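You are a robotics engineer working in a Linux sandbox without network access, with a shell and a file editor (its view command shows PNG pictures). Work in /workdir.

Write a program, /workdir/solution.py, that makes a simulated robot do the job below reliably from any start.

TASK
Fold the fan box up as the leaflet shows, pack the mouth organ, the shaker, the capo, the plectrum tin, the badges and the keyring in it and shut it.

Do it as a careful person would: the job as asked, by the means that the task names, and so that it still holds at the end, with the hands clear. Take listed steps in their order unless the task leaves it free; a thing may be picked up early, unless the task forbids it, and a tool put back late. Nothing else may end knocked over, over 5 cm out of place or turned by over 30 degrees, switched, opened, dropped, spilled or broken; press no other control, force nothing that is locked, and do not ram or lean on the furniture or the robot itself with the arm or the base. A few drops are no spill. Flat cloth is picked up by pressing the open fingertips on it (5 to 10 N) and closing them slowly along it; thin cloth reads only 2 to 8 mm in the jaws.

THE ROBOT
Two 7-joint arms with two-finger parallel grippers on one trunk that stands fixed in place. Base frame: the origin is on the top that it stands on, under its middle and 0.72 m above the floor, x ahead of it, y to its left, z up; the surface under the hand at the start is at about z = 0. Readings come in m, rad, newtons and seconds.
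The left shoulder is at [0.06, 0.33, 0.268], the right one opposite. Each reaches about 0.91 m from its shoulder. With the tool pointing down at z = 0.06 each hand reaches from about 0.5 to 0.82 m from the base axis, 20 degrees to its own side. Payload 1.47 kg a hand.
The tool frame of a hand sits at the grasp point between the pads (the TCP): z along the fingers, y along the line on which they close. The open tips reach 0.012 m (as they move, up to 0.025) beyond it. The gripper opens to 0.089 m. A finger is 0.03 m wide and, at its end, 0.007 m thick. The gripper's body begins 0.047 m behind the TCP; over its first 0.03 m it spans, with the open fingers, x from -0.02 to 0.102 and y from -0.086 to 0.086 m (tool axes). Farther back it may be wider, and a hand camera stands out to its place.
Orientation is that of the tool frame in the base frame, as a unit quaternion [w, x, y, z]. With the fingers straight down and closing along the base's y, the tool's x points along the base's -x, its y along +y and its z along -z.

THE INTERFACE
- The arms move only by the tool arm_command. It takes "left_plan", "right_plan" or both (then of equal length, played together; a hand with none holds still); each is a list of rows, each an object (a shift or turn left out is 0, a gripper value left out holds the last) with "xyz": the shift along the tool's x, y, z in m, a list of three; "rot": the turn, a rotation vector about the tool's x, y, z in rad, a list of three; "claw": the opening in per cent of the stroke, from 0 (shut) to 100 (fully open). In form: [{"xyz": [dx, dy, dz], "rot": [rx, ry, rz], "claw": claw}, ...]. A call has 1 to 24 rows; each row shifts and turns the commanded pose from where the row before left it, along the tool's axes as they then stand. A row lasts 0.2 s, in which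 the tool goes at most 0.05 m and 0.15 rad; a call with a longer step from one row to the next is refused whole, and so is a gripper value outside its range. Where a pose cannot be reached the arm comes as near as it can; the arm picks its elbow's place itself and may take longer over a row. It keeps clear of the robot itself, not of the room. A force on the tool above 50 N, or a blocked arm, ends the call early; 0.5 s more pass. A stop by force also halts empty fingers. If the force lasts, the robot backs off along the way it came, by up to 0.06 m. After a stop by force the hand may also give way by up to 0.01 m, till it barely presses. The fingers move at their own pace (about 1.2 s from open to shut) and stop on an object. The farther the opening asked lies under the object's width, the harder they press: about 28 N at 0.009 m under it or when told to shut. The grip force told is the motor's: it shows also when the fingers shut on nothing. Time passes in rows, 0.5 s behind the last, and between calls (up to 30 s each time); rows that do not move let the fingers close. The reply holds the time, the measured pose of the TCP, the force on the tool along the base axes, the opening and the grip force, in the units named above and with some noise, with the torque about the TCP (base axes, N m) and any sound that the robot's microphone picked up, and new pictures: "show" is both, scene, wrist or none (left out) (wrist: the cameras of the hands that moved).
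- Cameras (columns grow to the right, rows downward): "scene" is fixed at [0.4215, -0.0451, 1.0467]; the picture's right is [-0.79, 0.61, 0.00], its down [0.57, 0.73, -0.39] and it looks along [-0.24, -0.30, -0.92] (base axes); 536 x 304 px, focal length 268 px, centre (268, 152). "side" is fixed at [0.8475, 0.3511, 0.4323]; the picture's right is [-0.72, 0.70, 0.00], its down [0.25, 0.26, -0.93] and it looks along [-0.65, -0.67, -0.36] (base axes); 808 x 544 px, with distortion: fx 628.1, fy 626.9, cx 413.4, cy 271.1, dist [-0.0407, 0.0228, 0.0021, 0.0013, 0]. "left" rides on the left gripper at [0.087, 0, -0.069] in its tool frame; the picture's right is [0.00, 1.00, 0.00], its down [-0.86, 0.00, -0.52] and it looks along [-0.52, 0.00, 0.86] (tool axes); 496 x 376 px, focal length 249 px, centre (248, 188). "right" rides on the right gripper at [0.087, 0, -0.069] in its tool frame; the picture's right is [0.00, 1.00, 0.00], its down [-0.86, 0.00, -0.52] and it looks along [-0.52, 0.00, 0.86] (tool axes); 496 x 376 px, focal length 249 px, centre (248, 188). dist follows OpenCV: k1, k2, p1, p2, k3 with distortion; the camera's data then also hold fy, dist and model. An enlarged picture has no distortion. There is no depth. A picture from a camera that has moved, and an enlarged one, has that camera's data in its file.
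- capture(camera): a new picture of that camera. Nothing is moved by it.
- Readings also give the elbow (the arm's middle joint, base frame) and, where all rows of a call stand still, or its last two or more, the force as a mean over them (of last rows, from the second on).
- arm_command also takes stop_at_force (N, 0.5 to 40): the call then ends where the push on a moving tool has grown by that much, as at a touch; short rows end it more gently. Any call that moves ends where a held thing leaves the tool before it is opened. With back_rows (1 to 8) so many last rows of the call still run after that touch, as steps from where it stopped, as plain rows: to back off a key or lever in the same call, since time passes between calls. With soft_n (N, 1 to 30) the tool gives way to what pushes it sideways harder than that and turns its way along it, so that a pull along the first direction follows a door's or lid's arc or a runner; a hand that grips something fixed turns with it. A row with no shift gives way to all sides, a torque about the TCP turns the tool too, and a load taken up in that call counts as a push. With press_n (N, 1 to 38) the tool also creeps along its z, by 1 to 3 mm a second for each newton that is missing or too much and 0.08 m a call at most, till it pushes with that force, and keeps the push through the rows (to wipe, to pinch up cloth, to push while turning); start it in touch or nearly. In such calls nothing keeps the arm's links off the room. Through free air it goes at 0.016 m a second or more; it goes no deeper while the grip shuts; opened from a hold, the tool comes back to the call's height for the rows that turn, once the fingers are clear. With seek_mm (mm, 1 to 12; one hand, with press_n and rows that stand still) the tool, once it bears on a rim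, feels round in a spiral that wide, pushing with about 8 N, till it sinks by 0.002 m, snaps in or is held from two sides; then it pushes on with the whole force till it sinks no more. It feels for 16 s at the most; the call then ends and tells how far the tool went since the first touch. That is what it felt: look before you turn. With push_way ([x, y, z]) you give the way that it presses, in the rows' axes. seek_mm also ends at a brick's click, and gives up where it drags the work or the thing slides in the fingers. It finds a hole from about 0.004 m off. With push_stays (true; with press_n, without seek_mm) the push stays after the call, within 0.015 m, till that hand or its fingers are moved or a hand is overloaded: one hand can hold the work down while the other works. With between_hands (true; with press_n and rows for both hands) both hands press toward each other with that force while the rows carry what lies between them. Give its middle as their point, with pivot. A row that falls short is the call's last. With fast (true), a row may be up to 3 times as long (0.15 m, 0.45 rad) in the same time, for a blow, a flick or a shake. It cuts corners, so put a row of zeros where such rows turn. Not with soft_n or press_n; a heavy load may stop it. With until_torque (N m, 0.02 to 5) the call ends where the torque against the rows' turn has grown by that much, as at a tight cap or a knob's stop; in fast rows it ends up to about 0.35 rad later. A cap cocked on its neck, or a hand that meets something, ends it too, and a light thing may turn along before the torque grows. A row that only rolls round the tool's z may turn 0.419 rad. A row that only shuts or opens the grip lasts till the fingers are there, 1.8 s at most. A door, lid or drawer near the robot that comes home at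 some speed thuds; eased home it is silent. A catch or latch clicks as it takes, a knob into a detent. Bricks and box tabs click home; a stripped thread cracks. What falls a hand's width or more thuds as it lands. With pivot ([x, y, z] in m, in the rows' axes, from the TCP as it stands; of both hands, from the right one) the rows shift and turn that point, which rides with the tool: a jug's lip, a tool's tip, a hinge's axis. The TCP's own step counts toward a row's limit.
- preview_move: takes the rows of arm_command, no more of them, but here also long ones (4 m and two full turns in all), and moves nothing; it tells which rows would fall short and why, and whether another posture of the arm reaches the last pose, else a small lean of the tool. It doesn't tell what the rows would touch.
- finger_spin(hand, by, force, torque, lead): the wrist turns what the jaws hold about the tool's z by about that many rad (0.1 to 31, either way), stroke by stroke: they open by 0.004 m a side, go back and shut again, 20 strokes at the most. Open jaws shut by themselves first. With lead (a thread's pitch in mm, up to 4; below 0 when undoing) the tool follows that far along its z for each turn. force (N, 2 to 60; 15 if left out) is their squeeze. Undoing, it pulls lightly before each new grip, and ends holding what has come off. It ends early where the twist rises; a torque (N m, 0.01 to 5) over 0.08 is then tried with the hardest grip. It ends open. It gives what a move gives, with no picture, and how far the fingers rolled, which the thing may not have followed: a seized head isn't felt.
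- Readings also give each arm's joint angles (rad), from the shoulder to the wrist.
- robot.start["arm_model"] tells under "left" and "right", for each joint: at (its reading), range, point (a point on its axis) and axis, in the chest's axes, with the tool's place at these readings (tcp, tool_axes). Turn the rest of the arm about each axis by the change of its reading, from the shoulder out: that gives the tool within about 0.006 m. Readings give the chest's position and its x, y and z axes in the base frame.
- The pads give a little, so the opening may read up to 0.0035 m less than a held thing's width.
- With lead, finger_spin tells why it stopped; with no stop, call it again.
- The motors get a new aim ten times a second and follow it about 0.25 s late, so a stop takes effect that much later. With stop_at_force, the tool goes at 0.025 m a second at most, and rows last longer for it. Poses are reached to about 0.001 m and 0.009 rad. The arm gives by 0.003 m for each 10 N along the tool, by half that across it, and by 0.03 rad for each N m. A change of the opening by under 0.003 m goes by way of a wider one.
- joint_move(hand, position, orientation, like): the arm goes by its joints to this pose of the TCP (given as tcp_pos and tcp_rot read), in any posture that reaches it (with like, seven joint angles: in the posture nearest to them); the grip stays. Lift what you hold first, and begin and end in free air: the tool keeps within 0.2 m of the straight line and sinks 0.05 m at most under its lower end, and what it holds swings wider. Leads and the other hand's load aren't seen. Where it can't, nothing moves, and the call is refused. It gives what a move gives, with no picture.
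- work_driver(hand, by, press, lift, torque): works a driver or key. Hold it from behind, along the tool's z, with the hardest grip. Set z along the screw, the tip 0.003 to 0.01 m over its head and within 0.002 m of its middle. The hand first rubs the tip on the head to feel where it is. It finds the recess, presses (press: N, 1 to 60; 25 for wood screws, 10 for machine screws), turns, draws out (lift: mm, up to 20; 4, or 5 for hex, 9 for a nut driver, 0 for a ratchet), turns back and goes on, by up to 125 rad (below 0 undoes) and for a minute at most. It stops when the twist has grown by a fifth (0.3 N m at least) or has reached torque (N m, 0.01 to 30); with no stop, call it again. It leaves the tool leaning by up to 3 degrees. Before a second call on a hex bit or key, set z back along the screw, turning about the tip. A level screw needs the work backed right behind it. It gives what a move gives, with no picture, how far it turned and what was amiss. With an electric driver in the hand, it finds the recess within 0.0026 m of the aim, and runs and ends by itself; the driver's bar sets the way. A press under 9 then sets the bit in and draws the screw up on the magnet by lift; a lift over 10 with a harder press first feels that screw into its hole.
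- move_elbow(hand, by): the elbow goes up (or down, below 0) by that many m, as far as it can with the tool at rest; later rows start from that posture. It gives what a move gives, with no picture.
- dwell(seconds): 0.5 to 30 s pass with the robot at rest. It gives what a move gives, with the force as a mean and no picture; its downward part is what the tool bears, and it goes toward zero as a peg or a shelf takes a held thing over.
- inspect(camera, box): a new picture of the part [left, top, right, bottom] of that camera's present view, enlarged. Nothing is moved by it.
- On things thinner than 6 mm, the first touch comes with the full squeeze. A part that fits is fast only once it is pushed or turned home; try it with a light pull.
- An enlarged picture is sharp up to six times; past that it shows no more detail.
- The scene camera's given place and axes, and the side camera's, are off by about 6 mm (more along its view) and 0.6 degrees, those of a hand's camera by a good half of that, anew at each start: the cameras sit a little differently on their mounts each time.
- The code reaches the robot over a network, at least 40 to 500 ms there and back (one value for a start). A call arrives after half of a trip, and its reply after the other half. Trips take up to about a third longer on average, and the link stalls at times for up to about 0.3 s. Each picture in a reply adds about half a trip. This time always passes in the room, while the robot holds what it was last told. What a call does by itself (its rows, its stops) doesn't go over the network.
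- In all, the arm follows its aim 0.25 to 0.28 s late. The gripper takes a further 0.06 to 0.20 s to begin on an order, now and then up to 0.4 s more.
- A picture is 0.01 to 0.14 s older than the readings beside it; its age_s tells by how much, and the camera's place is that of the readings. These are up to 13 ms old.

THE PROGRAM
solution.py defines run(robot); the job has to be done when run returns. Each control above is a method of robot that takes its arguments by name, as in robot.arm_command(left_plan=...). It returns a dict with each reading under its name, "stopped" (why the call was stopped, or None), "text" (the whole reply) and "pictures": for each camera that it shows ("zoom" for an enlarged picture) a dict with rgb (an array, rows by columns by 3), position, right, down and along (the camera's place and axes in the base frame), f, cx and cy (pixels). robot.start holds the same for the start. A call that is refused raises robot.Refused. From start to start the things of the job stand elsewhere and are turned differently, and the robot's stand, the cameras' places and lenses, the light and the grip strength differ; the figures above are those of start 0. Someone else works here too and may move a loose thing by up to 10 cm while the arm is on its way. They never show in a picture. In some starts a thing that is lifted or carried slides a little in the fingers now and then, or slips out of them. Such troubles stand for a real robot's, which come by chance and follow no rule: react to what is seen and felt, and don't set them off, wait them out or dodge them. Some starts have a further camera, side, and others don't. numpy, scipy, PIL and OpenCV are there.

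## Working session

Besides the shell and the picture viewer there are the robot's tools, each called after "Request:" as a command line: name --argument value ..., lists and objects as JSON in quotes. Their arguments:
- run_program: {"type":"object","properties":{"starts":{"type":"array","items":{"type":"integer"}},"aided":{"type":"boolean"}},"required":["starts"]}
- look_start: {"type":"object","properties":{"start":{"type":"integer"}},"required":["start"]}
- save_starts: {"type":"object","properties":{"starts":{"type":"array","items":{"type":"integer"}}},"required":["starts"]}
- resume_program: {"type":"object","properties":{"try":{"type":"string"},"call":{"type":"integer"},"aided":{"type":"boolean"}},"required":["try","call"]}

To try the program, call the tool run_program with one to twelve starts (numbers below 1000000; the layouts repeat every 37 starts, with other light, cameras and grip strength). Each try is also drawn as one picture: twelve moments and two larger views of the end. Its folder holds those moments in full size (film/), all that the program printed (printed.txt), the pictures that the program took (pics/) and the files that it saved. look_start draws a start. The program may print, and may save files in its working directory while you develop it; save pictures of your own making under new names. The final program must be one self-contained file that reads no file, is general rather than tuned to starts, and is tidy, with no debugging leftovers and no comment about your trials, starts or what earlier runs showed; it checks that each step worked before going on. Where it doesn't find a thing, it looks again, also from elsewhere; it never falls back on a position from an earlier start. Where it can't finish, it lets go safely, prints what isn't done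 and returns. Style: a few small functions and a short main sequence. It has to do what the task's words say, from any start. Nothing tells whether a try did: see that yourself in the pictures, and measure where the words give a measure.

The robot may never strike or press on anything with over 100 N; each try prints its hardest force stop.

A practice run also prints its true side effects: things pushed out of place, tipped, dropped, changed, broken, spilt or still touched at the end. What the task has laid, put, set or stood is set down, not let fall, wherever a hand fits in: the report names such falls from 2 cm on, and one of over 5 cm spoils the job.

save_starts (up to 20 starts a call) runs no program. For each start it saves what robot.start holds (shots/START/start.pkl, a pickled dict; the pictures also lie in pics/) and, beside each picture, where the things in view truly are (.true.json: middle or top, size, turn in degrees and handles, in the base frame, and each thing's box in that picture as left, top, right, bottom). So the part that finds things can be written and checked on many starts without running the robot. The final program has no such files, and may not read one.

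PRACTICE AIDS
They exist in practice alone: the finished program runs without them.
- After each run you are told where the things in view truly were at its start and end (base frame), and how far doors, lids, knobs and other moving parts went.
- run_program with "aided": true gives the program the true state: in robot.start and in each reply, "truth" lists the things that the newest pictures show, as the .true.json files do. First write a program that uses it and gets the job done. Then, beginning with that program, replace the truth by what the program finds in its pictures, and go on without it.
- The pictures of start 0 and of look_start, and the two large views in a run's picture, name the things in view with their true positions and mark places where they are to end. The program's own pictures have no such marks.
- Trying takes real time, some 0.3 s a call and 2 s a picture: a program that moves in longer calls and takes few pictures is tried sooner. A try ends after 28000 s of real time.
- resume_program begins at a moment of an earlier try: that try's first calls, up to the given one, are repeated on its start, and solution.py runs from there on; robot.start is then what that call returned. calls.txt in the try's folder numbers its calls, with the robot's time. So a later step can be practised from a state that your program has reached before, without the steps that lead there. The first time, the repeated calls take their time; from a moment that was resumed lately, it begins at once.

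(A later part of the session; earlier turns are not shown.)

Request:
run_program --starts '[57,58,59,60,61,62,63,64,65,66]'

```text
start 57: the program ran to its end; ended at 1886 s after 916 calls; force stops 0; side effects: none; picture: runs/075_start57/film.png
truly, at the start (base frame, m): fan box middle [0.106, 0.173, 0.002], turned -178.0 degrees; mouth organ middle [0.189, 0.508, 0.019], turned 62.0 degrees; fan box inside top [0.106, 0.171, 0.003], turned -178.0 degrees; shaker middle [0.051, 0.589, 0.018], turned 63.0 degrees; capo middle [0.12, 0.548, 0.017], turned 58.0 degrees; plectrum tin middle [0.244, 0.603, 0.016], turned 57.0 degrees; badges middle [0.106, 0.684, 0.017], turned 60.0 degrees; keyring middle [0.175, 0.643, 0.018], turned 64.0 degrees; box leaflet middle [0.472, 0.053, 0.133], turned -73.0 degrees; gift board middle [0.143, 0.587, 0.004], turned 60.0 degrees; fan box left back ear middle [0.232, 0.06, 0.002], turned to 0.0 degrees (shut 90.0, open 0.0); fan box left lid wing middle [0.226, -0.056, 0.002], turned to 0.0 degrees (shut 90.0, open 0.0); fan box left side middle [0.228, 0.177, 0.002], turned to 0.0 degrees (shut 90.0, open 0.0); fan box left front ear middle [0.224, 0.295, 0.002], turned to -0.0 degrees (shut 90.0, open 0.0); fan box back wall middle [0.11, 0.056, 0.002], turned to -0.0 degrees (shut 90.0, open 0.0); fan box lid middle [0.114, -0.056, 0.002], turned to 0.0 degrees (shut 90.0, open 0.0)
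truly, at the end (base frame, m): fan box middle [0.282, -0.078, 0.002], turned -176.0 degrees; mouth organ middle [0.34, -0.098, 0.014], turned -86.0 degrees; fan box inside top [0.282, -0.08, 0.003], turned -176.0 degrees; shaker middle [0.276, -0.034, 0.013], turned -86.0 degrees; capo middle [0.288, -0.121, 0.012], turned -86.0 degrees; plectrum tin middle [0.223, -0.043, 0.011], turned -87.0 degrees; badges middle [0.234, -0.116, 0.012], turned -115.0 degrees; keyring middle [0.334, -0.021, 0.013], turned -86.0 degrees; fan box wall top middle [0.275, 0.01, 0.053], turned to 82.7 degrees (shut 90.0, open 0.0); fan box lid middle [0.282, -0.085, 0.052], turned to 92.6 degrees (shut 90.0, open 0.0); fan box lid flap middle [0.276, 0.002, 0.031], turned to 87.1 degrees (shut 90.0, open 0.0); fan box inner wall middle [0.275, 0.006, 0.028], turned to 96.4 degrees (shut 90.0, open 0.0); fan box front wall middle [0.275, 0.014, 0.027], turned to 89.5 degrees (shut 90.0, open 0.0); fan box left lid wing middle [0.37, -0.075, 0.033], turned to 100.6 degrees (shut 90.0, open 0.0); fan box left front ear middle [0.342, 0.015, 0.027], turned to 89.6 degrees (shut 90.0, open 0.0); fan box back wall middle [0.289, -0.17, 0.027], turned to 87.6 degrees (shut 90.0, open 0.0)
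truly, parts that move: fan box left back ear turns from 90 (shut) to 0 (open) degrees: 0 at the start, -78.8 to 163.9 on the way, 89.5 at the end; fan box left lid wing turns from 90 (shut) to 0 (open) degrees: 0 at the start, 0 to 172 on the way, 100.6 at the end; fan box left side turns from 90 (shut) to 0 (open) degrees: 0 at the start, 0 to 161.3 on the way, 90 at the end; fan box left front ear turns from 90 (shut) to 0 (open) degrees: -0 at the start, -78.9 to 156.1 on the way, 89.6 at the end; fan box back wall turns from 90 (shut) to 0 (open) degrees: -0 at the start, -1.2 to 90.5 on the way, 87.6 at the end; fan box lid turns from 90 (shut) to 0 (open) degrees: 0 at the start, -1.7 to 92.6 on the way, 92.6 at the end; fan box inner wall turns from 90 (shut) to 0 (open) degrees: 0 at the start, -1.6 to 109.7 on the way, 96.4 at the end; fan box front wall turns from 90 (shut) to 0 (open) degrees: -0 at the start, -0.8 to 90.6 on the way, 89.5 at the end
t1885 n916 END real 2316

start 58: the program ran to its end; ended at 1309 s after 742 calls; force stops 0; side effects: none; picture: runs/075_start58/film.png
truly, at the start (base frame, m): fan box middle [0.194, -0.139, 0.002], turned 30.0 degrees; mouth organ middle [0.255, -0.566, 0.019], turned 145.0 degrees; fan box inside top [0.193, -0.137, 0.003], turned 30.0 degrees; shaker middle [0.159, -0.694, 0.018], turned 146.0 degrees; capo middle [0.207, -0.63, 0.017], turned 141.0 degrees; plectrum tin middle [0.166, -0.5, 0.016], turned 140.0 degrees; badges middle [0.071, -0.628, 0.017], turned 143.0 degrees; keyring middle [0.119, -0.564, 0.018], turned 147.0 degrees; fan box right side middle [0.3, -0.078, 0.002], turned to 0.0 degrees (shut 90.0, open 0.0); fan box right front ear middle [0.358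, -0.18, 0.002], turned to -0.0 degrees (shut 90.0, open 0.0); fan box right back ear middle [0.242, 0.023, 0.002], turned to 0.0 degrees (shut 90.0, open 0.0); gift board middle [0.171, -0.603, 0.004], turned 143.0 degrees; fan box front wall middle [0.252, -0.241, 0.002], turned to -0.0 degrees (shut 90.0, open 0.0); fan box back wall middle [0.136, -0.037, 0.002], turned to -0.0 degrees (shut 90.0, open 0.0); fan box right lid wing middle [0.176, 0.119, 0.002], turned to 0.0 degrees (shut 90.0, open 0.0); fan box wall top middle [0.266, -0.266, 0.002], turned to -0.0 degrees (shut 90.0, open 0.0)
truly, at the end (base frame, m): fan box middle [0.336, -0.003, 0.002], turned 0.0 degrees; mouth organ middle [0.278, 0.022, 0.014], turned 90.0 degrees; fan box inside top [0.336, -0.002, 0.003], turned 0.0 degrees; shaker middle [0.335, -0.042, 0.013], turned -90.0 degrees; capo middle [0.327, 0.04, 0.012], turned -90.0 degrees; plectrum tin middle [0.387, -0.045, 0.011], turned 89.0 degrees; badges middle [0.386, 0.032, 0.012], turned -37.0 degrees; keyring middle [0.28, -0.058, 0.013], turned -90.0 degrees; fan box wall top middle [0.336, -0.092, 0.053], turned to 81.0 degrees (shut 90.0, open 0.0); fan box lid middle [0.336, 0.004, 0.05], turned to 93.9 degrees (shut 90.0, open 0.0); fan box inner wall middle [0.336, -0.088, 0.029], turned to 98.1 degrees (shut 90.0, open 0.0); fan box lid flap middle [0.336, -0.084, 0.027], turned to 85.9 degrees (shut 90.0, open 0.0); fan box front wall middle [0.336, -0.095, 0.027], turned to 89.5 degrees (shut 90.0, open 0.0); fan box right front ear middle [0.403, -0.092, 0.027], turned to 89.6 degrees (shut 90.0, open 0.0); fan box back wall middle [0.337, 0.089, 0.027], turned to 87.7 degrees (shut 90.0, open 0.0); fan box right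 lid wing middle [0.425, 0.0, 0.03], turned to 99.6 degrees (shut 90.0, open 0.0)
truly, parts that move: fan box right side turns from 90 (shut) to 0 (open) degrees: 0 at the start, 0 to 161.5 on the way, 90.2 at the end; fan box right front ear turns from 90 (shut) to 0 (open) degrees: -0 at the start, -78.9 to 160.4 on the way, 89.6 at the end; fan box right back ear turns from 90 (shut) to 0 (open) degrees: 0 at the start, -78.9 to 163.2 on the way, 89.5 at the end; fan box front wall turns from 90 (shut) to 0 (open) degrees: -0 at the start, -0.1 to 90.6 on the way, 89.5 at the end; fan box back wall turns from 90 (shut) to 0 (open) degrees: -0 at the start, -0.2 to 90.5 on the way, 87.7 at the end; fan box right lid wing turns from 90 (shut) to 0 (open) degrees: 0 at the start, 0 to 172 on the way, 99.6 at the end; fan box wall top turns from 90 (shut) to 0 (open) degrees: -0 at the start, -0 to 97.6 on the way, 81 at the end; fan box inner wall turns from 90 (shut) to 0 (open) degrees: 0 at the start, 0 to 109.2 on the way, 98.1 at the end
t1308 n742 END real 1714

start 59: the program ran to its end; ended at 2129 s after 922 calls; force stops 0; side effects: none; picture: runs/075_start59/film.png
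truly, at the start (base frame, m): fan box middle [0.203, 0.075, 0.002], turned 176.0 degrees; mouth organ middle [0.159, 0.611, 0.019], turned -89.0 degrees; fan box inside top [0.203, 0.074, 0.003], turned 176.0 degrees; shaker middle [0.319, 0.607, 0.018], turned -88.0 degrees; capo middle [0.239, 0.609, 0.017], turned -93.0 degrees; plectrum tin middle [0.157, 0.501, 0.016], turned -94.0 degrees; badges middle [0.317, 0.497, 0.017], turned -91.0 degrees; keyring middle [0.237, 0.499, 0.018], turned -87.0 degrees; box leaflet middle [0.526, 0.081, 0.133], turned -89.0 degrees; fan box left side middle [0.325, 0.066, 0.002], turned to 0.0 degrees (shut 90.0, open 0.0); fan box left back ear middle [0.315, -0.05, 0.002], turned to 0.0 degrees (shut 90.0, open 0.0); fan box left front ear middle [0.334, 0.183, 0.002], turned to -0.0 degrees (shut 90.0, open 0.0); fan box left lid wing middle [0.297, -0.165, 0.002], turned to 0.0 degrees (shut 90.0, open 0.0); gift board middle [0.238, 0.564, 0.004], turned -91.0 degrees; fan box back wall middle [0.194, -0.041, 0.002], turned to -0.0 degrees (shut 90.0, open 0.0); lead tester power switch middle [0.426, 0.878, 0.122], turned to -0.0 degrees (shut 0.0, open 50.0)
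truly, at the end (base frame, m): fan box middle [0.26, 0.083, 0.002], turned -175.0 degrees; mouth organ middle [0.318, 0.062, 0.014], turned 95.0 degrees; fan box inside top [0.26, 0.081, 0.003], turned -175.0 degrees; shaker middle [0.256, 0.121, 0.013], turned -84.0 degrees; capo middle [0.269, 0.041, 0.012], turned 95.0 degrees; fan box wall top middle [0.252, 0.171, 0.053], turned to 82.4 degrees (shut 90.0, open 0.0); fan box lid middle [0.26, 0.076, 0.05], turned to 93.9 degrees (shut 90.0, open 0.0); fan box inner wall middle [0.252, 0.167, 0.028], turned to 96.7 degrees (shut 90.0, open 0.0); fan box lid flap middle [0.253, 0.163, 0.027], turned to 85.9 degrees (shut 90.0, open 0.0); fan box front wall middle [0.251, 0.174, 0.027], turned to 89.5 degrees (shut 90.0, open 0.0); fan box left front ear middle [0.319, 0.177, 0.027], turned to 89.6 degrees (shut 90.0, open 0.0); fan box left lid wing middle [0.348, 0.087, 0.03], turned to 101.8 degrees (shut 90.0, open 0.0); fan box back wall middle [0.268, -0.009, 0.027], turned to 87.7 degrees (shut 90.0, open 0.0); fan box left side middle [0.356, 0.092, 0.027], turned to 89.9 degrees (shut 90.0, open 0.0); fan box right front ear middle [0.185, 0.165, 0.027], turned to 89.6 degrees (shut 90.0, open 0.0); fan box right lid wing middle [0.173, 0.071, 0.03], turned to 101.9 degrees (shut 90.0, open 0.0)
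truly, parts that move: fan box left side turns from 90 (shut) to 0 (open) degrees: 0 at the start, 0 to 161.1 on the way, 89.9 at the end; fan box left back ear turns from 90 (shut) to 0 (open) degrees: 0 at the start, -78.7 to 163.8 on the way, 89.5 at the end; fan box left front ear turns from 90 (shut) to 0 (open) degrees: -0 at the start, -78.8 to 152.7 on the way, 89.6 at the end; fan box left lid wing turns from 90 (shut) to 0 (open) degrees: 0 at the start, 0 to 172 on the way, 101.8 at the end; fan box back wall turns from 90 (shut) to 0 (open) degrees: -0 at the start, -0.2 to 90.5 on the way, 87.7 at the end; lead tester power switch turns from 0 (shut) to 50 (open) degrees: -0 at the start, -0 to -0 on the way, -0 at the end; fan box inner wall turns from 90 (shut) to 0 (open) degrees: 0 at the start, -1.6 to 110.4 on the way, 96.7 at the end; fan box lid flap turns from 90 (shut) to 0 (open) degrees: 0 at the start, 0 to 104.6 on the way, 85.9 at the end
t2127 n922 END real 2471

start 60: the program ran to its end; ended at 2001 s after 931 calls; force stops 0; side effects: none; picture: runs/075_start60/film.png
truly, at the start (base frame, m): fan box middle [0.378, 0.25, 0.002], turned 94.0 degrees; mouth organ middle [0.739, 0.237, 0.019], turned -118.0 degrees; fan box inside top [0.376, 0.25, 0.003], turned 94.0 degrees; shaker middle [0.878, 0.157, 0.018], turned -117.0 degrees; capo middle [0.809, 0.197, 0.017], turned -122.0 degrees; plectrum tin middle [0.684, 0.141, 0.016], turned -123.0 degrees; badges middle [0.823, 0.062, 0.017], turned -120.0 degrees; keyring middle [0.754, 0.101, 0.018], turned -116.0 degrees; box leaflet middle [0.309, -0.165, 0.133], turned -176.0 degrees; fan box right side middle [0.37, 0.372, 0.002], turned to 0.0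 degrees (shut 90.0, open 0.0); fan box left front ear middle [0.503, 0.136, 0.002], turned to -0.0 degrees (shut 90.0, open 0.0); fan box left side middle [0.386, 0.128, 0.002], turned to 0.0 degrees (shut 90.0, open 0.0); fan box right front ear middle [0.487, 0.38, 0.002], turned to -0.0 degrees (shut 90.0, open 0.0); fan box right back ear middle [0.253, 0.364, 0.002], turned to 0.0 degrees (shut 90.0, open 0.0); fan box front wall middle [0.495, 0.258, 0.002], turned to -0.0 degrees (shut 90.0, open 0.0); fan box back wall middle [0.261, 0.242, 0.002], turned to -0.0 degrees (shut 90.0, open 0.0)
truly, at the end (base frame, m): fan box middle [0.378, 0.155, 0.002], turned -33.0 degrees; mouth organ middle [0.346, 0.209, 0.014], turned -123.0 degrees; fan box inside top [0.379, 0.157, 0.003], turned -33.0 degrees; shaker middle [0.354, 0.123, 0.013], turned -123.0 degrees; capo middle [0.396, 0.194, 0.012], turned -121.0 degrees; plectrum tin middle [0.397, 0.089, 0.011], turned -123.0 degrees; badges middle [0.44, 0.156, 0.012], turned -153.0 degrees; keyring middle [0.301, 0.144, 0.013], turned -123.0 degrees; fan box lid middle [0.382, 0.161, 0.051], turned to 93.4 degrees (shut 90.0, open 0.0); fan box wall top middle [0.33, 0.081, 0.053], turned to 81.2 degrees (shut 90.0, open 0.0); fan box lid flap middle [0.334, 0.088, 0.028], turned to 86.4 degrees (shut 90.0, open 0.0); fan box inner wall middle [0.332, 0.084, 0.028], turned to 97.9 degrees (shut 90.0, open 0.0); fan box front wall middle [0.328, 0.078, 0.027], turned to 89.5 degrees (shut 90.0, open 0.0); fan box back wall middle [0.428, 0.233, 0.027], turned to 87.6 degrees (shut 90.0, open 0.0); fan box right lid wing middle [0.454, 0.111, 0.031], turned to 99.8 degrees (shut 90.0, open 0.0); fan box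 left lid wing middle [0.306, 0.207, 0.031], turned to 101.0 degrees (shut 90.0, open 0.0)
truly, parts that move: fan box right side turns from 90 (shut) to 0 (open) degrees: 0 at the start, 0 to 160.9 on the way, 90.1 at the end; fan box left front ear turns from 90 (shut) to 0 (open) degrees: -0 at the start, -78.9 to 160.8 on the way, 89.6 at the end; fan box left side turns from 90 (shut) to 0 (open) degrees: 0 at the start, 0 to 161.7 on the way, 89.9 at the end; fan box right front ear turns from 90 (shut) to 0 (open) degrees: -0 at the start, -77.9 to 162.3 on the way, 89.6 at the end; fan box right back ear turns from 90 (shut) to 0 (open) degrees: 0 at the start, -77.9 to 164.5 on the way, 89.5 at the end; fan box front wall turns from 90 (shut) to 0 (open) degrees: -0 at the start, -1.3 to 90.6 on the way, 89.5 at the end; fan box back wall turns from 90 (shut) to 0 (open) degrees: -0 at the start, -0.5 to 90.5 on the way, 87.6 at the end; fan box left back ear turns from 90 (shut) to 0 (open) degrees: 0 at the start, -78.9 to 164.2 on the way, 89.5 at the end
t2000 n931 END real 2484

start 61: the program ran to its end; ended at 1488 s after 808 calls; force stops 0; side effects: none; picture: runs/075_start61/film.png
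truly, at the start (base frame, m): fan box middle [0.208, 0.177, 0.002], turned 169.0 degrees; mouth organ middle [0.278, 0.632, 0.019], turned 161.0 degrees; fan box inside top [0.208, 0.175, 0.003], turned 169.0 degrees; shaker middle [0.22, 0.483, 0.018], turned 162.0 degrees; capo middle [0.249, 0.557, 0.017], turned 157.0 degrees; plectrum tin middle [0.176, 0.672, 0.016], turned 156.0 degrees; badges middle [0.117, 0.523, 0.017], turned 159.0 degrees; keyring middle [0.146, 0.598, 0.018], turned 163.0 degrees; box leaflet middle [0.579, -0.005, 0.133], turned -95.0 degrees; fan box left side middle [0.328, 0.154, 0.002], turned to 0.0 degrees (shut 90.0, open 0.0); fan box left back ear middle [0.306, 0.039, 0.002], turned to 0.0 degrees (shut 90.0, open 0.0); gift board middle [0.207, 0.574, 0.004], turned 159.0 degrees; fan box left front ear middle [0.35, 0.269, 0.002], turned to -0.0 degrees (shut 90.0, open 0.0); fan box left lid wing middle [0.275, -0.073, 0.002], turned to 0.0 degrees (shut 90.0, open 0.0); fan box back wall middle [0.186, 0.061, 0.002], turned to -0.0 degrees (shut 90.0, open 0.0); lead tester power switch middle [0.426, 0.878, 0.122], turned to -0.0 degrees (shut 0.0, open 50.0)
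truly, at the end (base frame, m): fan box middle [0.34, 0.009, 0.002], turned 171.0 degrees; mouth organ middle [0.393, -0.025, 0.014], turned 80.0 degrees; fan box inside top [0.34, 0.007, 0.003], turned 171.0 degrees; shaker middle [0.346, 0.047, 0.013], turned 83.0 degrees; capo middle [0.341, -0.035, 0.012], turned 81.0 degrees; plectrum tin middle [0.296, 0.056, 0.011], turned 81.0 degrees; badges middle [0.284, -0.019, 0.012], turned 104.0 degrees; keyring middle [0.404, 0.053, 0.013], turned 80.0 degrees; fan box wall top middle [0.354, 0.096, 0.053], turned to 81.3 degrees (shut 90.0, open 0.0); fan box lid middle [0.339, 0.002, 0.05], turned to 93.7 degrees (shut 90.0, open 0.0); fan box inner wall middle [0.354, 0.093, 0.028], turned to 97.8 degrees (shut 90.0, open 0.0); fan box lid flap middle [0.353, 0.088, 0.027], turned to 86.1 degrees (shut 90.0, open 0.0); fan box front wall middle [0.355, 0.1, 0.027], turned to 89.5 degrees (shut 90.0, open 0.0); fan box right front ear middle [0.288, 0.107, 0.027], turned to 89.6 degrees (shut 90.0, open 0.0); fan box back wall middle [0.325, -0.082, 0.027], turned to 87.7 degrees (shut 90.0, open 0.0); fan box left front ear middle [0.421, 0.085, 0.027], turned to 89.6 degrees (shut 90.0, open 0.0)
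truly, parts that move: fan box left side turns from 90 (shut) to 0 (open) degrees: 0 at the start, 0 to 161.2 on the way, 89.6 at the end; fan box left back ear turns from 90 (shut) to 0 (open) degrees: 0 at the start, -78.9 to 165.3 on the way, 89.4 at the end; fan box left front ear turns from 90 (shut) to 0 (open) degrees: -0 at the start, -78.8 to 155.1 on the way, 89.6 at the end; fan box left lid wing turns from 90 (shut) to 0 (open) degrees: 0 at the start, 0 to 172 on the way, 100.2 at the end; fan box back wall turns from 90 (shut) to 0 (open) degrees: -0 at the start, -0.3 to 90.5 on the way, 87.7 at the end; lead tester power switch turns from 0 (shut) to 50 (open) degrees: -0 at the start, -0 to -0 on the way, -0 at the end; fan box front wall turns from 90 (shut) to 0 (open) degrees: -0 at the start, -1.2 to 90.6 on the way, 89.5 at the end; fan box wall top turns from 90 (shut) to 0 (open) degrees: -0 at the start, -0 to 97.7 on the way, 81.3 at the end
t1487 n808 END real 1899

start 62: the program ran to its end; ended at 1428 s after 743 calls; force stops 0; side effects: none; picture: runs/075_start62/film.png
truly, at the start (base frame, m): fan box middle [0.317, 0.242, 0.002], turned 30.0 degrees; mouth organ middle [0.35, -0.221, 0.019], turned 98.0 degrees; fan box inside top [0.316, 0.243, 0.003], turned 30.0 degrees; shaker middle [0.191, -0.237, 0.018], turned 99.0 degrees; capo middle [0.27, -0.229, 0.017], turned 94.0 degrees; plectrum tin middle [0.339, -0.111, 0.016], turned 93.0 degrees; badges middle [0.18, -0.127, 0.017], turned 96.0 degrees; keyring middle [0.26, -0.119, 0.018], turned 100.0 degrees; fan box right front ear middle [0.482, 0.201, 0.002], turned to -0.0 degrees (shut 90.0, open 0.0); fan box inner wall middle [0.404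, 0.091, 0.002], turned to 0.0 degrees (shut 90.0, open 0.0); fan box wall top middle [0.39, 0.115, 0.002], turned to -0.0 degrees (shut 90.0, open 0.0); fan box front wall middle [0.376, 0.14, 0.002], turned to -0.0 degrees (shut 90.0, open 0.0); fan box right side middle [0.423, 0.303, 0.002], turned to 0.0 degrees (shut 90.0, open 0.0); fan box left front ear middle [0.27, 0.079, 0.002], turned to -0.0 degrees (shut 90.0, open 0.0); fan box left side middle [0.211, 0.181, 0.002], turned to 0.0 degrees (shut 90.0, open 0.0); fan box right back ear middle [0.365, 0.404, 0.002], turned to 0.0 degrees (shut 90.0, open 0.0)
truly, at the end (base frame, m): fan box middle [0.415, 0.076, 0.002], turned 30.0 degrees; mouth organ middle [0.352, 0.071, 0.014], turned 120.0 degrees; fan box inside top [0.414, 0.077, 0.003], turned 30.0 degrees; shaker middle [0.435, 0.044, 0.013], turned 123.0 degrees; capo middle [0.39, 0.109, 0.012], turned 120.0 degrees; plectrum tin middle [0.478, 0.068, 0.011], turned 120.0 degrees; badges middle [0.443, 0.132, 0.012], turned -133.0 degrees; keyring middle [0.398, 0.001, 0.013], turned 120.0 degrees; fan box wall top middle [0.46, -0.001, 0.053], turned to 81.5 degrees (shut 90.0, open 0.0); fan box lid middle [0.412, 0.082, 0.05], turned to 93.8 degrees (shut 90.0, open 0.0); fan box left front ear middle [0.402, -0.034, 0.027], turned to 89.6 degrees (shut 90.0, open 0.0); fan box inner wall middle [0.458, 0.003, 0.028], turned to 97.6 degrees (shut 90.0, open 0.0); fan box lid flap middle [0.456, 0.006, 0.027], turned to 86.0 degrees (shut 90.0, open 0.0); fan box front wall middle [0.461, -0.004, 0.027], turned to 89.5 degrees (shut 90.0, open 0.0); fan box left lid wing middle [0.336, 0.035, 0.031], turned to 99.2 degrees (shut 90.0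, open 0.0); fan box left side middle [0.332, 0.027, 0.027], turned to 90.1 degrees (shut 90.0, open 0.0)
truly, parts that move: fan box right front ear turns from 90 (shut) to 0 (open) degrees: -0 at the start, -78.8 to 161.3 on the way, 89.6 at the end; fan box inner wall turns from 90 (shut) to 0 (open) degrees: 0 at the start, -1.6 to 110.1 on the way, 97.6 at the end; fan box wall top turns from 90 (shut) to 0 (open) degrees: -0 at the start, -0 to 97.7 on the way, 81.5 at the end; fan box front wall turns from 90 (shut) to 0 (open) degrees: -0 at the start, -1.1 to 90.6 on the way, 89.5 at the end; fan box right side turns from 90 (shut) to 0 (open) degrees: 0 at the start, 0 to 161.2 on the way, 90 at the end; fan box left front ear turns from 90 (shut) to 0 (open) degrees: -0 at the start, -78.9 to 160.9 on the way, 89.6 at the end; fan box left side turns from 90 (shut) to 0 (open) degrees: 0 at the start, 0 to 161.4 on the way, 90.1 at the end; fan box right back ear turns from 90 (shut) to 0 (open) degrees: 0 at the start, -78.8 to 165.9 on the way, 89.5 at the end
t1427 n743 END real 1783

start 63: the program ran to its end; ended at 1765 s after 823 calls; force stops 1, the hardest at 50 N; side effects: none; picture: runs/075_start63/film.png
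truly, at the start (base frame, m): fan box middle [0.253, 0.286, 0.002], turned 0.0 degrees; mouth organ middle [0.412, -0.126, 0.019], turned 175.0 degrees; fan box inside top [0.253, 0.288, 0.003], turned 0.0 degrees; shaker middle [0.392, -0.285, 0.018], turned 176.0 degrees; capo middle [0.402, -0.206, 0.017], turned 171.0 degrees; plectrum tin middle [0.303, -0.112, 0.016], turned 170.0 degrees; badges middle [0.283, -0.271, 0.017], turned 173.0 degrees; keyring middle [0.293, -0.192, 0.018], turned 177.0 degrees; fan box right front ear middle [0.376, 0.17, 0.002], turned to -0.0 degrees (shut 90.0, open 0.0); fan box right side middle [0.375, 0.287, 0.002], turned to 0.0 degrees (shut 90.0, open 0.0); fan box front wall middle [0.254, 0.169, 0.002], turned to -0.0 degrees (shut 90.0, open 0.0); fan box wall top middle [0.254, 0.14, 0.002], turned to -0.0 degrees (shut 90.0, open 0.0); fan box inner wall middle [0.254, 0.112, 0.002], turned to 0.0 degrees (shut 90.0, open 0.0); fan box right back ear middle [0.374, 0.404, 0.002], turned to 0.0 degrees (shut 90.0, open 0.0); gift board middle [0.357, -0.2, 0.004], turned 173.0 degrees; fan box left front ear middle [0.132, 0.168, 0.002], turned to -0.0 degrees (shut 90.0, open 0.0)
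truly, at the end (base frame, m): fan box middle [0.38, 0.12, 0.002], turned -29.0 degrees; mouth organ middle [0.343, 0.17, 0.014], turned -119.0 degrees; fan box inside top [0.381, 0.121, 0.003], turned -29.0 degrees; shaker middle [0.359, 0.082, 0.013], turned -119.0 degrees; capo middle [0.396, 0.163, 0.012], turned -119.0 degrees; plectrum tin middle [0.406, 0.056, 0.011], turned -119.0 degrees; badges middle [0.443, 0.125, 0.012], turned -82.0 degrees; keyring middle [0.303, 0.099, 0.013], turned -120.0 degrees; fan box wall top middle [0.337, 0.042, 0.053], turned to 82.2 degrees (shut 90.0, open 0.0); fan box lid middle [0.383, 0.126, 0.05], turned to 93.7 degrees (shut 90.0, open 0.0); fan box inner wall middle [0.339, 0.045, 0.028], turned to 96.9 degrees (shut 90.0, open 0.0); fan box lid flap middle [0.341, 0.049, 0.027], turned to 86.1 degrees (shut 90.0, open 0.0); fan box front wall middle [0.335, 0.039, 0.027], turned to 89.5 degrees (shut 90.0, open 0.0); fan box back wall middle [0.425, 0.2, 0.027], turned to 87.7 degrees (shut 90.0, open 0.0); fan box right lid wing middle [0.459, 0.08, 0.031], turned to 101.5 degrees (shut 90.0, open 0.0); fan box left lid wing middle [0.305, 0.166, 0.031], turned to 101.6 degrees (shut 90.0, open 0.0)
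truly, parts that move: fan box right front ear turns from 90 (shut) to 0 (open) degrees: -0 at the start, -78.9 to 161.9 on the way, 89.6 at the end; fan box right side turns from 90 (shut) to 0 (open) degrees: 0 at the start, 0 to 161.6 on the way, 90 at the end; fan box front wall turns from 90 (shut) to 0 (open) degrees: -0 at the start, -0.9 to 90.6 on the way, 89.5 at the end; fan box wall top turns from 90 (shut) to 0 (open) degrees: -0 at the start, -0 to 98.3 on the way, 82.2 at the end; fan box inner wall turns from 90 (shut) to 0 (open) degrees: 0 at the start, -1.6 to 110.2 on the way, 96.9 at the end; fan box right back ear turns from 90 (shut) to 0 (open) degrees: 0 at the start, -78.9 to 165.6 on the way, 89.5 at the end; fan box left front ear turns from 90 (shut) to 0 (open) degrees: -0 at the start, -78.9 to 155.4 on the way, 89.6 at the end; fan box right lid wing turns from 90 (shut) to 0 (open) degrees: 0 at the start, 0 to 172 on the way, 101.5 at the end
t1764 n823 END real 2151

start 64: the program ran to its end; ended at 1355 s after 762 calls; force stops 0; side effects: none; picture: runs/075_start64/film.png
truly, at the start (base frame, m): fan box middle [0.206, 0.147, 0.002], turned 10.0 degrees; mouth organ middle [0.382, -0.28, 0.019], turned 77.0 degrees; fan box inside top [0.205, 0.149, 0.003], turned 10.0 degrees; shaker middle [0.227, -0.24, 0.018], turned 78.0 degrees; capo middle [0.305, -0.26, 0.017], turned 73.0 degrees; plectrum tin middle [0.41, -0.174, 0.016], turned 72.0 degrees; badges middle [0.255, -0.133, 0.017], turned 75.0 degrees; keyring middle [0.333, -0.154, 0.018], turned 79.0 degrees; fan box right front ear middle [0.345, 0.051, 0.002], turned to -0.0 degrees (shut 90.0, open 0.0); fan box right side middle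 [0.326, 0.167, 0.002], turned to 0.0 degrees (shut 90.0, open 0.0); fan box front wall middle [0.225, 0.031, 0.002], turned to -0.0 degrees (shut 90.0, open 0.0); fan box wall top middle [0.23, 0.003, 0.002], turned to -0.0 degrees (shut 90.0, open 0.0); fan box inner wall middle [0.234, -0.025, 0.002], turned to 0.0 degrees (shut 90.0, open 0.0); fan box right back ear middle [0.307, 0.282, 0.002], turned to 0.0 degrees (shut 90.0, open 0.0); gift board middle [0.316, -0.216, 0.004], turned 75.0 degrees; fan box back wall middle [0.186, 0.263, 0.002], turned to -0.0 degrees (shut 90.0, open 0.0)
truly, at the end (base frame, m): fan box middle [0.421, 0.035, 0.002], turned 30.0 degrees; mouth organ middle [0.359, 0.028, 0.014], turned 120.0 degrees; fan box inside top [0.42, 0.036, 0.003], turned 30.0 degrees; shaker middle [0.439, 0.002, 0.013], turned 121.0 degrees; capo middle [0.392, 0.07, 0.012], turned 120.0 degrees; plectrum tin middle [0.484, 0.026, 0.011], turned 119.0 degrees; badges middle [0.447, 0.093, 0.012], turned 106.0 degrees; keyring middle [0.397, -0.039, 0.013], turned 120.0 degrees; fan box wall top middle [0.465, -0.042, 0.053], turned to 81.6 degrees (shut 90.0, open 0.0); fan box lid middle [0.417, 0.041, 0.05], turned to 93.8 degrees (shut 90.0, open 0.0); fan box left front ear middle [0.406, -0.075, 0.027], turned to 89.6 degrees (shut 90.0, open 0.0); fan box inner wall middle [0.463, -0.039, 0.028], turned to 97.6 degrees (shut 90.0, open 0.0); fan box lid flap middle [0.46, -0.035, 0.027], turned to 85.9 degrees (shut 90.0, open 0.0); fan box front wall middle [0.466, -0.045, 0.027], turned to 89.5 degrees (shut 90.0, open 0.0); fan box left lid wing middle [0.342, -0.006, 0.03], turned to 100.2 degrees (shut 90.0, open 0.0); fan box left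 side middle [0.337, -0.013, 0.027], turned to 89.8 degrees (shut 90.0, open 0.0)
truly, parts that move: fan box right front ear turns from 90 (shut) to 0 (open) degrees: -0 at the start, -78.9 to 160.3 on the way, 89.6 at the end; fan box right side turns from 90 (shut) to 0 (open) degrees: 0 at the start, 0 to 161.4 on the way, 90.1 at the end; fan box front wall turns from 90 (shut) to 0 (open) degrees: -0 at the start, -1.3 to 90.6 on the way, 89.5 at the end; fan box wall top turns from 90 (shut) to 0 (open) degrees: -0 at the start, -0 to 97.7 on the way, 81.6 at the end; fan box inner wall turns from 90 (shut) to 0 (open) degrees: 0 at the start, -1.6 to 110.3 on the way, 97.6 at the end; fan box right back ear turns from 90 (shut) to 0 (open) degrees: 0 at the start, -78.9 to 164.2 on the way, 89.5 at the end; fan box back wall turns from 90 (shut) to 0 (open) degrees: -0 at the start, -0.1 to 90.5 on the way, 87.7 at the end; fan box right lid wing turns from 90 (shut) to 0 (open) degrees: 0 at the start, 0 to 172 on the way, 100.5 at the end
t1355 n762 END real 1710

start 65: the program ran to its end; ended at 1498 s after 783 calls; force stops 0; side effects: none; picture: runs/075_start65/film.png
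truly, at the start (base frame, m): fan box middle [0.244, 0.166, 0.002], turned 34.0 degrees; mouth organ middle [0.312, -0.097, 0.019], turned -173.0 degrees; fan box inside top [0.243, 0.168, 0.003], turned 34.0 degrees; shaker middle [0.324, -0.257, 0.018], turned -172.0 degrees; capo middle [0.318, -0.177, 0.017], turned -177.0 degrees; plectrum tin middle [0.202, -0.106, 0.016], turned -178.0 degrees; badges middle [0.214, -0.265, 0.017], turned -175.0 degrees; keyring middle [0.208, -0.185, 0.018], turned -171.0 degrees; gift board middle [0.273, -0.18, 0.004], turned -175.0 degrees; fan box inner wall middle [0.341, 0.021, 0.002], turned to 0.0 degrees (shut 90.0, open 0.0); fan box wall top middle [0.325, 0.045, 0.002], turned to -0.0 degrees (shut 90.0, open 0.0); fan box front wall middle [0.309, 0.069, 0.002], turned to -0.0 degrees (shut 90.0, open 0.0); fan box right front ear middle [0.411, 0.136, 0.002], turned to -0.0 degrees (shut 90.0, open 0.0); fan box left front ear middle [0.207, 0.001, 0.002], turned to -0.0 degrees (shut 90.0, open 0.0); fan box right side middle [0.346, 0.234, 0.002], turned to 0.0 degrees (shut 90.0, open 0.0); fan box left side middle [0.142, 0.099, 0.002], turned to 0.0 degrees (shut 90.0, open 0.0)
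truly, at the end (base frame, m): fan box middle [0.359, 0.119, 0.002], turned -16.0 degrees; mouth organ middle [0.313, 0.161, 0.014], turned -105.0 degrees; fan box inside top [0.359, 0.121, 0.003], turned -16.0 degrees; shaker middle [0.348, 0.079, 0.013], turned -106.0 degrees; capo middle [0.364, 0.164, 0.012], turned -106.0 degrees; plectrum tin middle [0.396, 0.062, 0.011], turned -106.0 degrees; badges middle [0.415, 0.14, 0.012], turned 168.0 degrees; keyring middle [0.291, 0.081, 0.013], turned -105.0 degrees; fan box lid middle [0.361, 0.126, 0.05], turned to 93.7 degrees (shut 90.0, open 0.0); fan box wall top middle [0.334, 0.034, 0.053], turned to 80.9 degrees (shut 90.0, open 0.0); fan box right lid wing middle [0.445, 0.099, 0.031], turned to 101.0 degrees (shut 90.0, open 0.0); fan box back wall middle [0.384, 0.208, 0.027], turned to 87.7 degrees (shut 90.0, open 0.0); fan box right side middle [0.452, 0.093, 0.027], turned to 89.7 degrees (shut 90.0, open 0.0); fan box left back ear middle [0.317, 0.223, 0.027], turned to 89.5 degrees (shut 90.0, open 0.0); fan box inner wall middle [0.336, 0.038, 0.029], turned to 98.2 degrees (shut 90.0, open 0.0); fan box right front ear middle [0.399, 0.016, 0.027], turned to 89.6 degrees (shut 90.0, open 0.0)
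truly, parts that move: fan box inner wall turns from 90 (shut) to 0 (open) degrees: 0 at the start, 0 to 109.4 on the way, 98.2 at the end; fan box wall top turns from 90 (shut) to 0 (open) degrees: -0 at the start, -0 to 97.7 on the way, 80.9 at the end; fan box front wall turns from 90 (shut) to 0 (open) degrees: -0 at the start, -0.1 to 90.6 on the way, 89.5 at the end; fan box right front ear turns from 90 (shut) to 0 (open) degrees: -0 at the start, -78.8 to 160.7 on the way, 89.6 at the end; fan box left front ear turns from 90 (shut) to 0 (open) degrees: -0 at the start, -78.8 to 155.9 on the way, 89.6 at the end; fan box right side turns from 90 (shut) to 0 (open) degrees: 0 at the start, 0 to 161.4 on the way, 89.7 at the end; fan box left side turns from 90 (shut) to 0 (open) degrees: 0 at the start, 0 to 161.2 on the way, 89.7 at the end; fan box right lid wing turns from 90 (shut) to 0 (open) degrees: 0 at the start, 0 to 172 on the way, 101 at the end
t1497 n783 END real 1851

start 66: the program ran to its end; ended at 276 s after 148 calls; force stops 0; side effects: none; picture: runs/075_start66/film.png
truly, at the start (base frame, m): fan box middle [0.27, 0.25, 0.002], turned 146.0 degrees; mouth organ middle [0.452, 0.449, 0.019], turned -24.0 degrees; fan box inside top [0.269, 0.248, 0.003], turned 146.0 degrees; shaker middle [0.523, 0.592, 0.018], turned -23.0 degrees; capo middle [0.487, 0.521, 0.017], turned -28.0 degrees; plectrum tin middle [0.55, 0.4, 0.016], turned -29.0 degrees; badges middle [0.621, 0.543, 0.017], turned -26.0 degrees; keyring middle [0.586, 0.472, 0.018], turned -22.0 degrees; box leaflet middle [0.415, 0.136, 0.135], turned -107.0 degrees; fan box inner wall middle [0.369, 0.394, 0.002], turned to -0.0 degrees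 (shut 90.0, open 0.0); gift board middle [0.528, 0.501, 0.004], turned -26.0 degrees; fan box wall top middle [0.353, 0.37, 0.002], turned to -0.2 degrees (shut 90.0, open 0.0); fan box front wall middle [0.337, 0.346, 0.002], turned to 0.1 degrees (shut 90.0, open 0.0); fan box right front ear middle [0.236, 0.416, 0.002], turned to -0.0 degrees (shut 90.0, open 0.0); fan box left back ear middle [0.305, 0.084, 0.002], turned to 0.0 degrees (shut 90.0, open 0.0); fan box left side middle [0.371, 0.181, 0.002], turned to -0.1 degrees (shut 90.0, open 0.0)
truly, at the end (base frame, m): fan box middle [0.27, 0.25, 0.002], turned 146.0 degrees; mouth organ middle [0.452, 0.449, 0.019], turned -24.0 degrees; fan box inside top [0.269, 0.248, 0.003], turned 146.0 degrees; shaker middle [0.523, 0.592, 0.018], turned -23.0 degrees; capo middle [0.487, 0.521, 0.017], turned -28.0 degrees; plectrum tin middle [0.55, 0.4, 0.016], turned -29.0 degrees; badges middle [0.621, 0.543, 0.017], turned -26.0 degrees; keyring middle [0.586, 0.472, 0.018], turned -22.0 degrees; right studio speaker cord middle [0.592, -0.654, 0.206]; fan box inner wall middle [0.369, 0.394, 0.002], turned to -0.0 degrees (shut 90.0, open 0.0); fan box wall top middle [0.353, 0.37, 0.002], turned to -0.2 degrees (shut 90.0, open 0.0); fan box right front ear middle [0.236, 0.416, 0.002], turned to -0.0 degrees (shut 90.0, open 0.0); fan box front wall middle [0.337, 0.346, 0.002], turned to 0.1 degrees (shut 90.0, open 0.0); gift board middle [0.528, 0.501, 0.004], turned -26.0 degrees; fan box right side middle [0.17, 0.319, 0.002], turned to -0.0 degrees (shut 90.0, open 0.0); box leaflet middle [0.415, 0.136, 0.135], turned -107.0 degrees
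truly, parts that move: fan box inner wall turns from 90 (shut) to 0 (open) degrees: -0 at the start, -0 to -0 on the way, -0 at the end; fan box wall top turns from 90 (shut) to 0 (open) degrees: -0.2 at the start, -0.2 to -0.2 on the way, -0.2 at the end; fan box front wall turns from 90 (shut) to 0 (open) degrees: 0.1 at the start, 0.1 to 0.1 on the way, 0.1 at the end; fan box right front ear turns from 90 (shut) to 0 (open) degrees: -0 at the start, -0 to -0 on the way, -0 at the end; fan box left back ear turns from 90 (shut) to 0 (open) degrees: 0 at the start, 0 to 0 on the way, 0 at the end; fan box left side turns from 90 (shut) to 0 (open) degrees: -0.1 at the start, -0.1 to -0.1 on the way, -0.1 at the end; fan box left lid wing turns from 90 (shut) to 0 (open) degrees: -0 at the start, -0 to -0 on the way, -0 at the end; fan box back wall turns from 90 (shut) to 0 (open) degrees: -0 at the start, -0 to -0 on the way, -0 at the end
Stopped, because there is no place at which the arms have room for the right side. Not done: right side, left side, right front ear, left front ear, right back ear, left back ear, front wall, inner wall, tabs, right wing, left wing, flap, back wall, mouth organ, shaker, capo, plectrum tin, badges, keyring, lid.
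t 276 n148 END real 258
```

```bash
cd /workdir; grep TROUBLE runs/075_start*/log.txt | cut -c1-220; tail -n 3 runs/075_start59/printed.txt; ls runs/075_start59 | grep -v -e look -e state
```

```text
runs/075_start57/log.txt:t1364 n699 TROUBLE the right hand was stopped (fell short)
runs/075_start57/log.txt:t1717 n838 TROUBLE the slot for the keyring is not free
runs/075_start59/log.txt:t1506 n683 TROUBLE the right hand was stopped (fell short)
runs/075_start59/log.txt:t1829 n799 TROUBLE the slot for the badges is not free
runs/075_start59/log.txt:t1878 n819 TROUBLE the fingers missed the badges
runs/075_start59/log.txt:t1944 n843 TROUBLE the slot for the badges is not free
runs/075_start60/log.txt:t 817 n393 TROUBLE the box has been moved
runs/075_start60/log.txt:t1464 n688 TROUBLE the left hand was stopped (fell short)
runs/075_start60/log.txt:t1533 n714 TROUBLE the slot for the mouth organ is not free
runs/075_start62/log.txt:t1266 n666 TROUBLE the fingers missed the badges
runs/075_start63/log.txt:t 151 n 67 TROUBLE the left hand was stopped (stopped in row 2 (right hand): the force on the tool passed its limit at 50 N (the readings are from after the stop); the commanded pose is now the m
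runs/075_start66/log.txt:t  59 n 28 TROUBLE there is no place at which the arms have room for the right side
runs/075_start66/log.txt:t  74 n 33 TROUBLE there is no place at which the arms have room for the right side
runs/075_start66/log.txt:t  87 n 41 TROUBLE there is no place at which the arms have room for the right side
runs/075_start66/log.txt:t 102 n 49 TROUBLE there is no place at which the arms have room for the right side
runs/075_start66/log.txt:t 115 n 57 TROUBLE there is no place at which the arms have room for the right side
runs/075_start66/log.txt:t 129 n 65 TROUBLE there is no place at which the arms have room for the right side
runs/075_start66/log.txt:t 142 n 73 TROUBLE there is no place at which the arms have room for the right side
runs/075_start66/log.txt:t 156 n 81 TROUBLE there is no place at which the arms have room for the right side
runs/075_start66/log.txt:t 170 n 89 TROUBLE there is no place at which the arms have room for the right side
runs/075_start66/log.txt:t 185 n 97 TROUBLE there is no place at which the arms have room for the right side
runs/075_start66/log.txt:t 198 n105 TROUBLE there is no place at which the arms have room for the right side
runs/075_start66/log.txt:t 211 n113 TROUBLE there is no place at which the arms have room for the right side
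runs/075_start66/log.txt:t 225 n121 TROUBLE there is no place at which the arms have room for the right side
runs/075_start66/log.txt:t 239 n129 TROUBLE there is no place at which the arms have room for the right side
runs/075_start66/log.txt:t 253 n137 TROUBLE there is no place at which the arms have room for the right side
runs/075_start66/log.txt:t 269 n145 TROUBLE there is no place at which the arms have room for the right side
runs/075_start66/log.txt:t 276 n148 TROUBLE there is no place at which the arms have room for the right side
t2127 n922 END real 2471
calls.txt
film
film.png
log.txt
moves.txt
pics
printed.txt
solution.py
```

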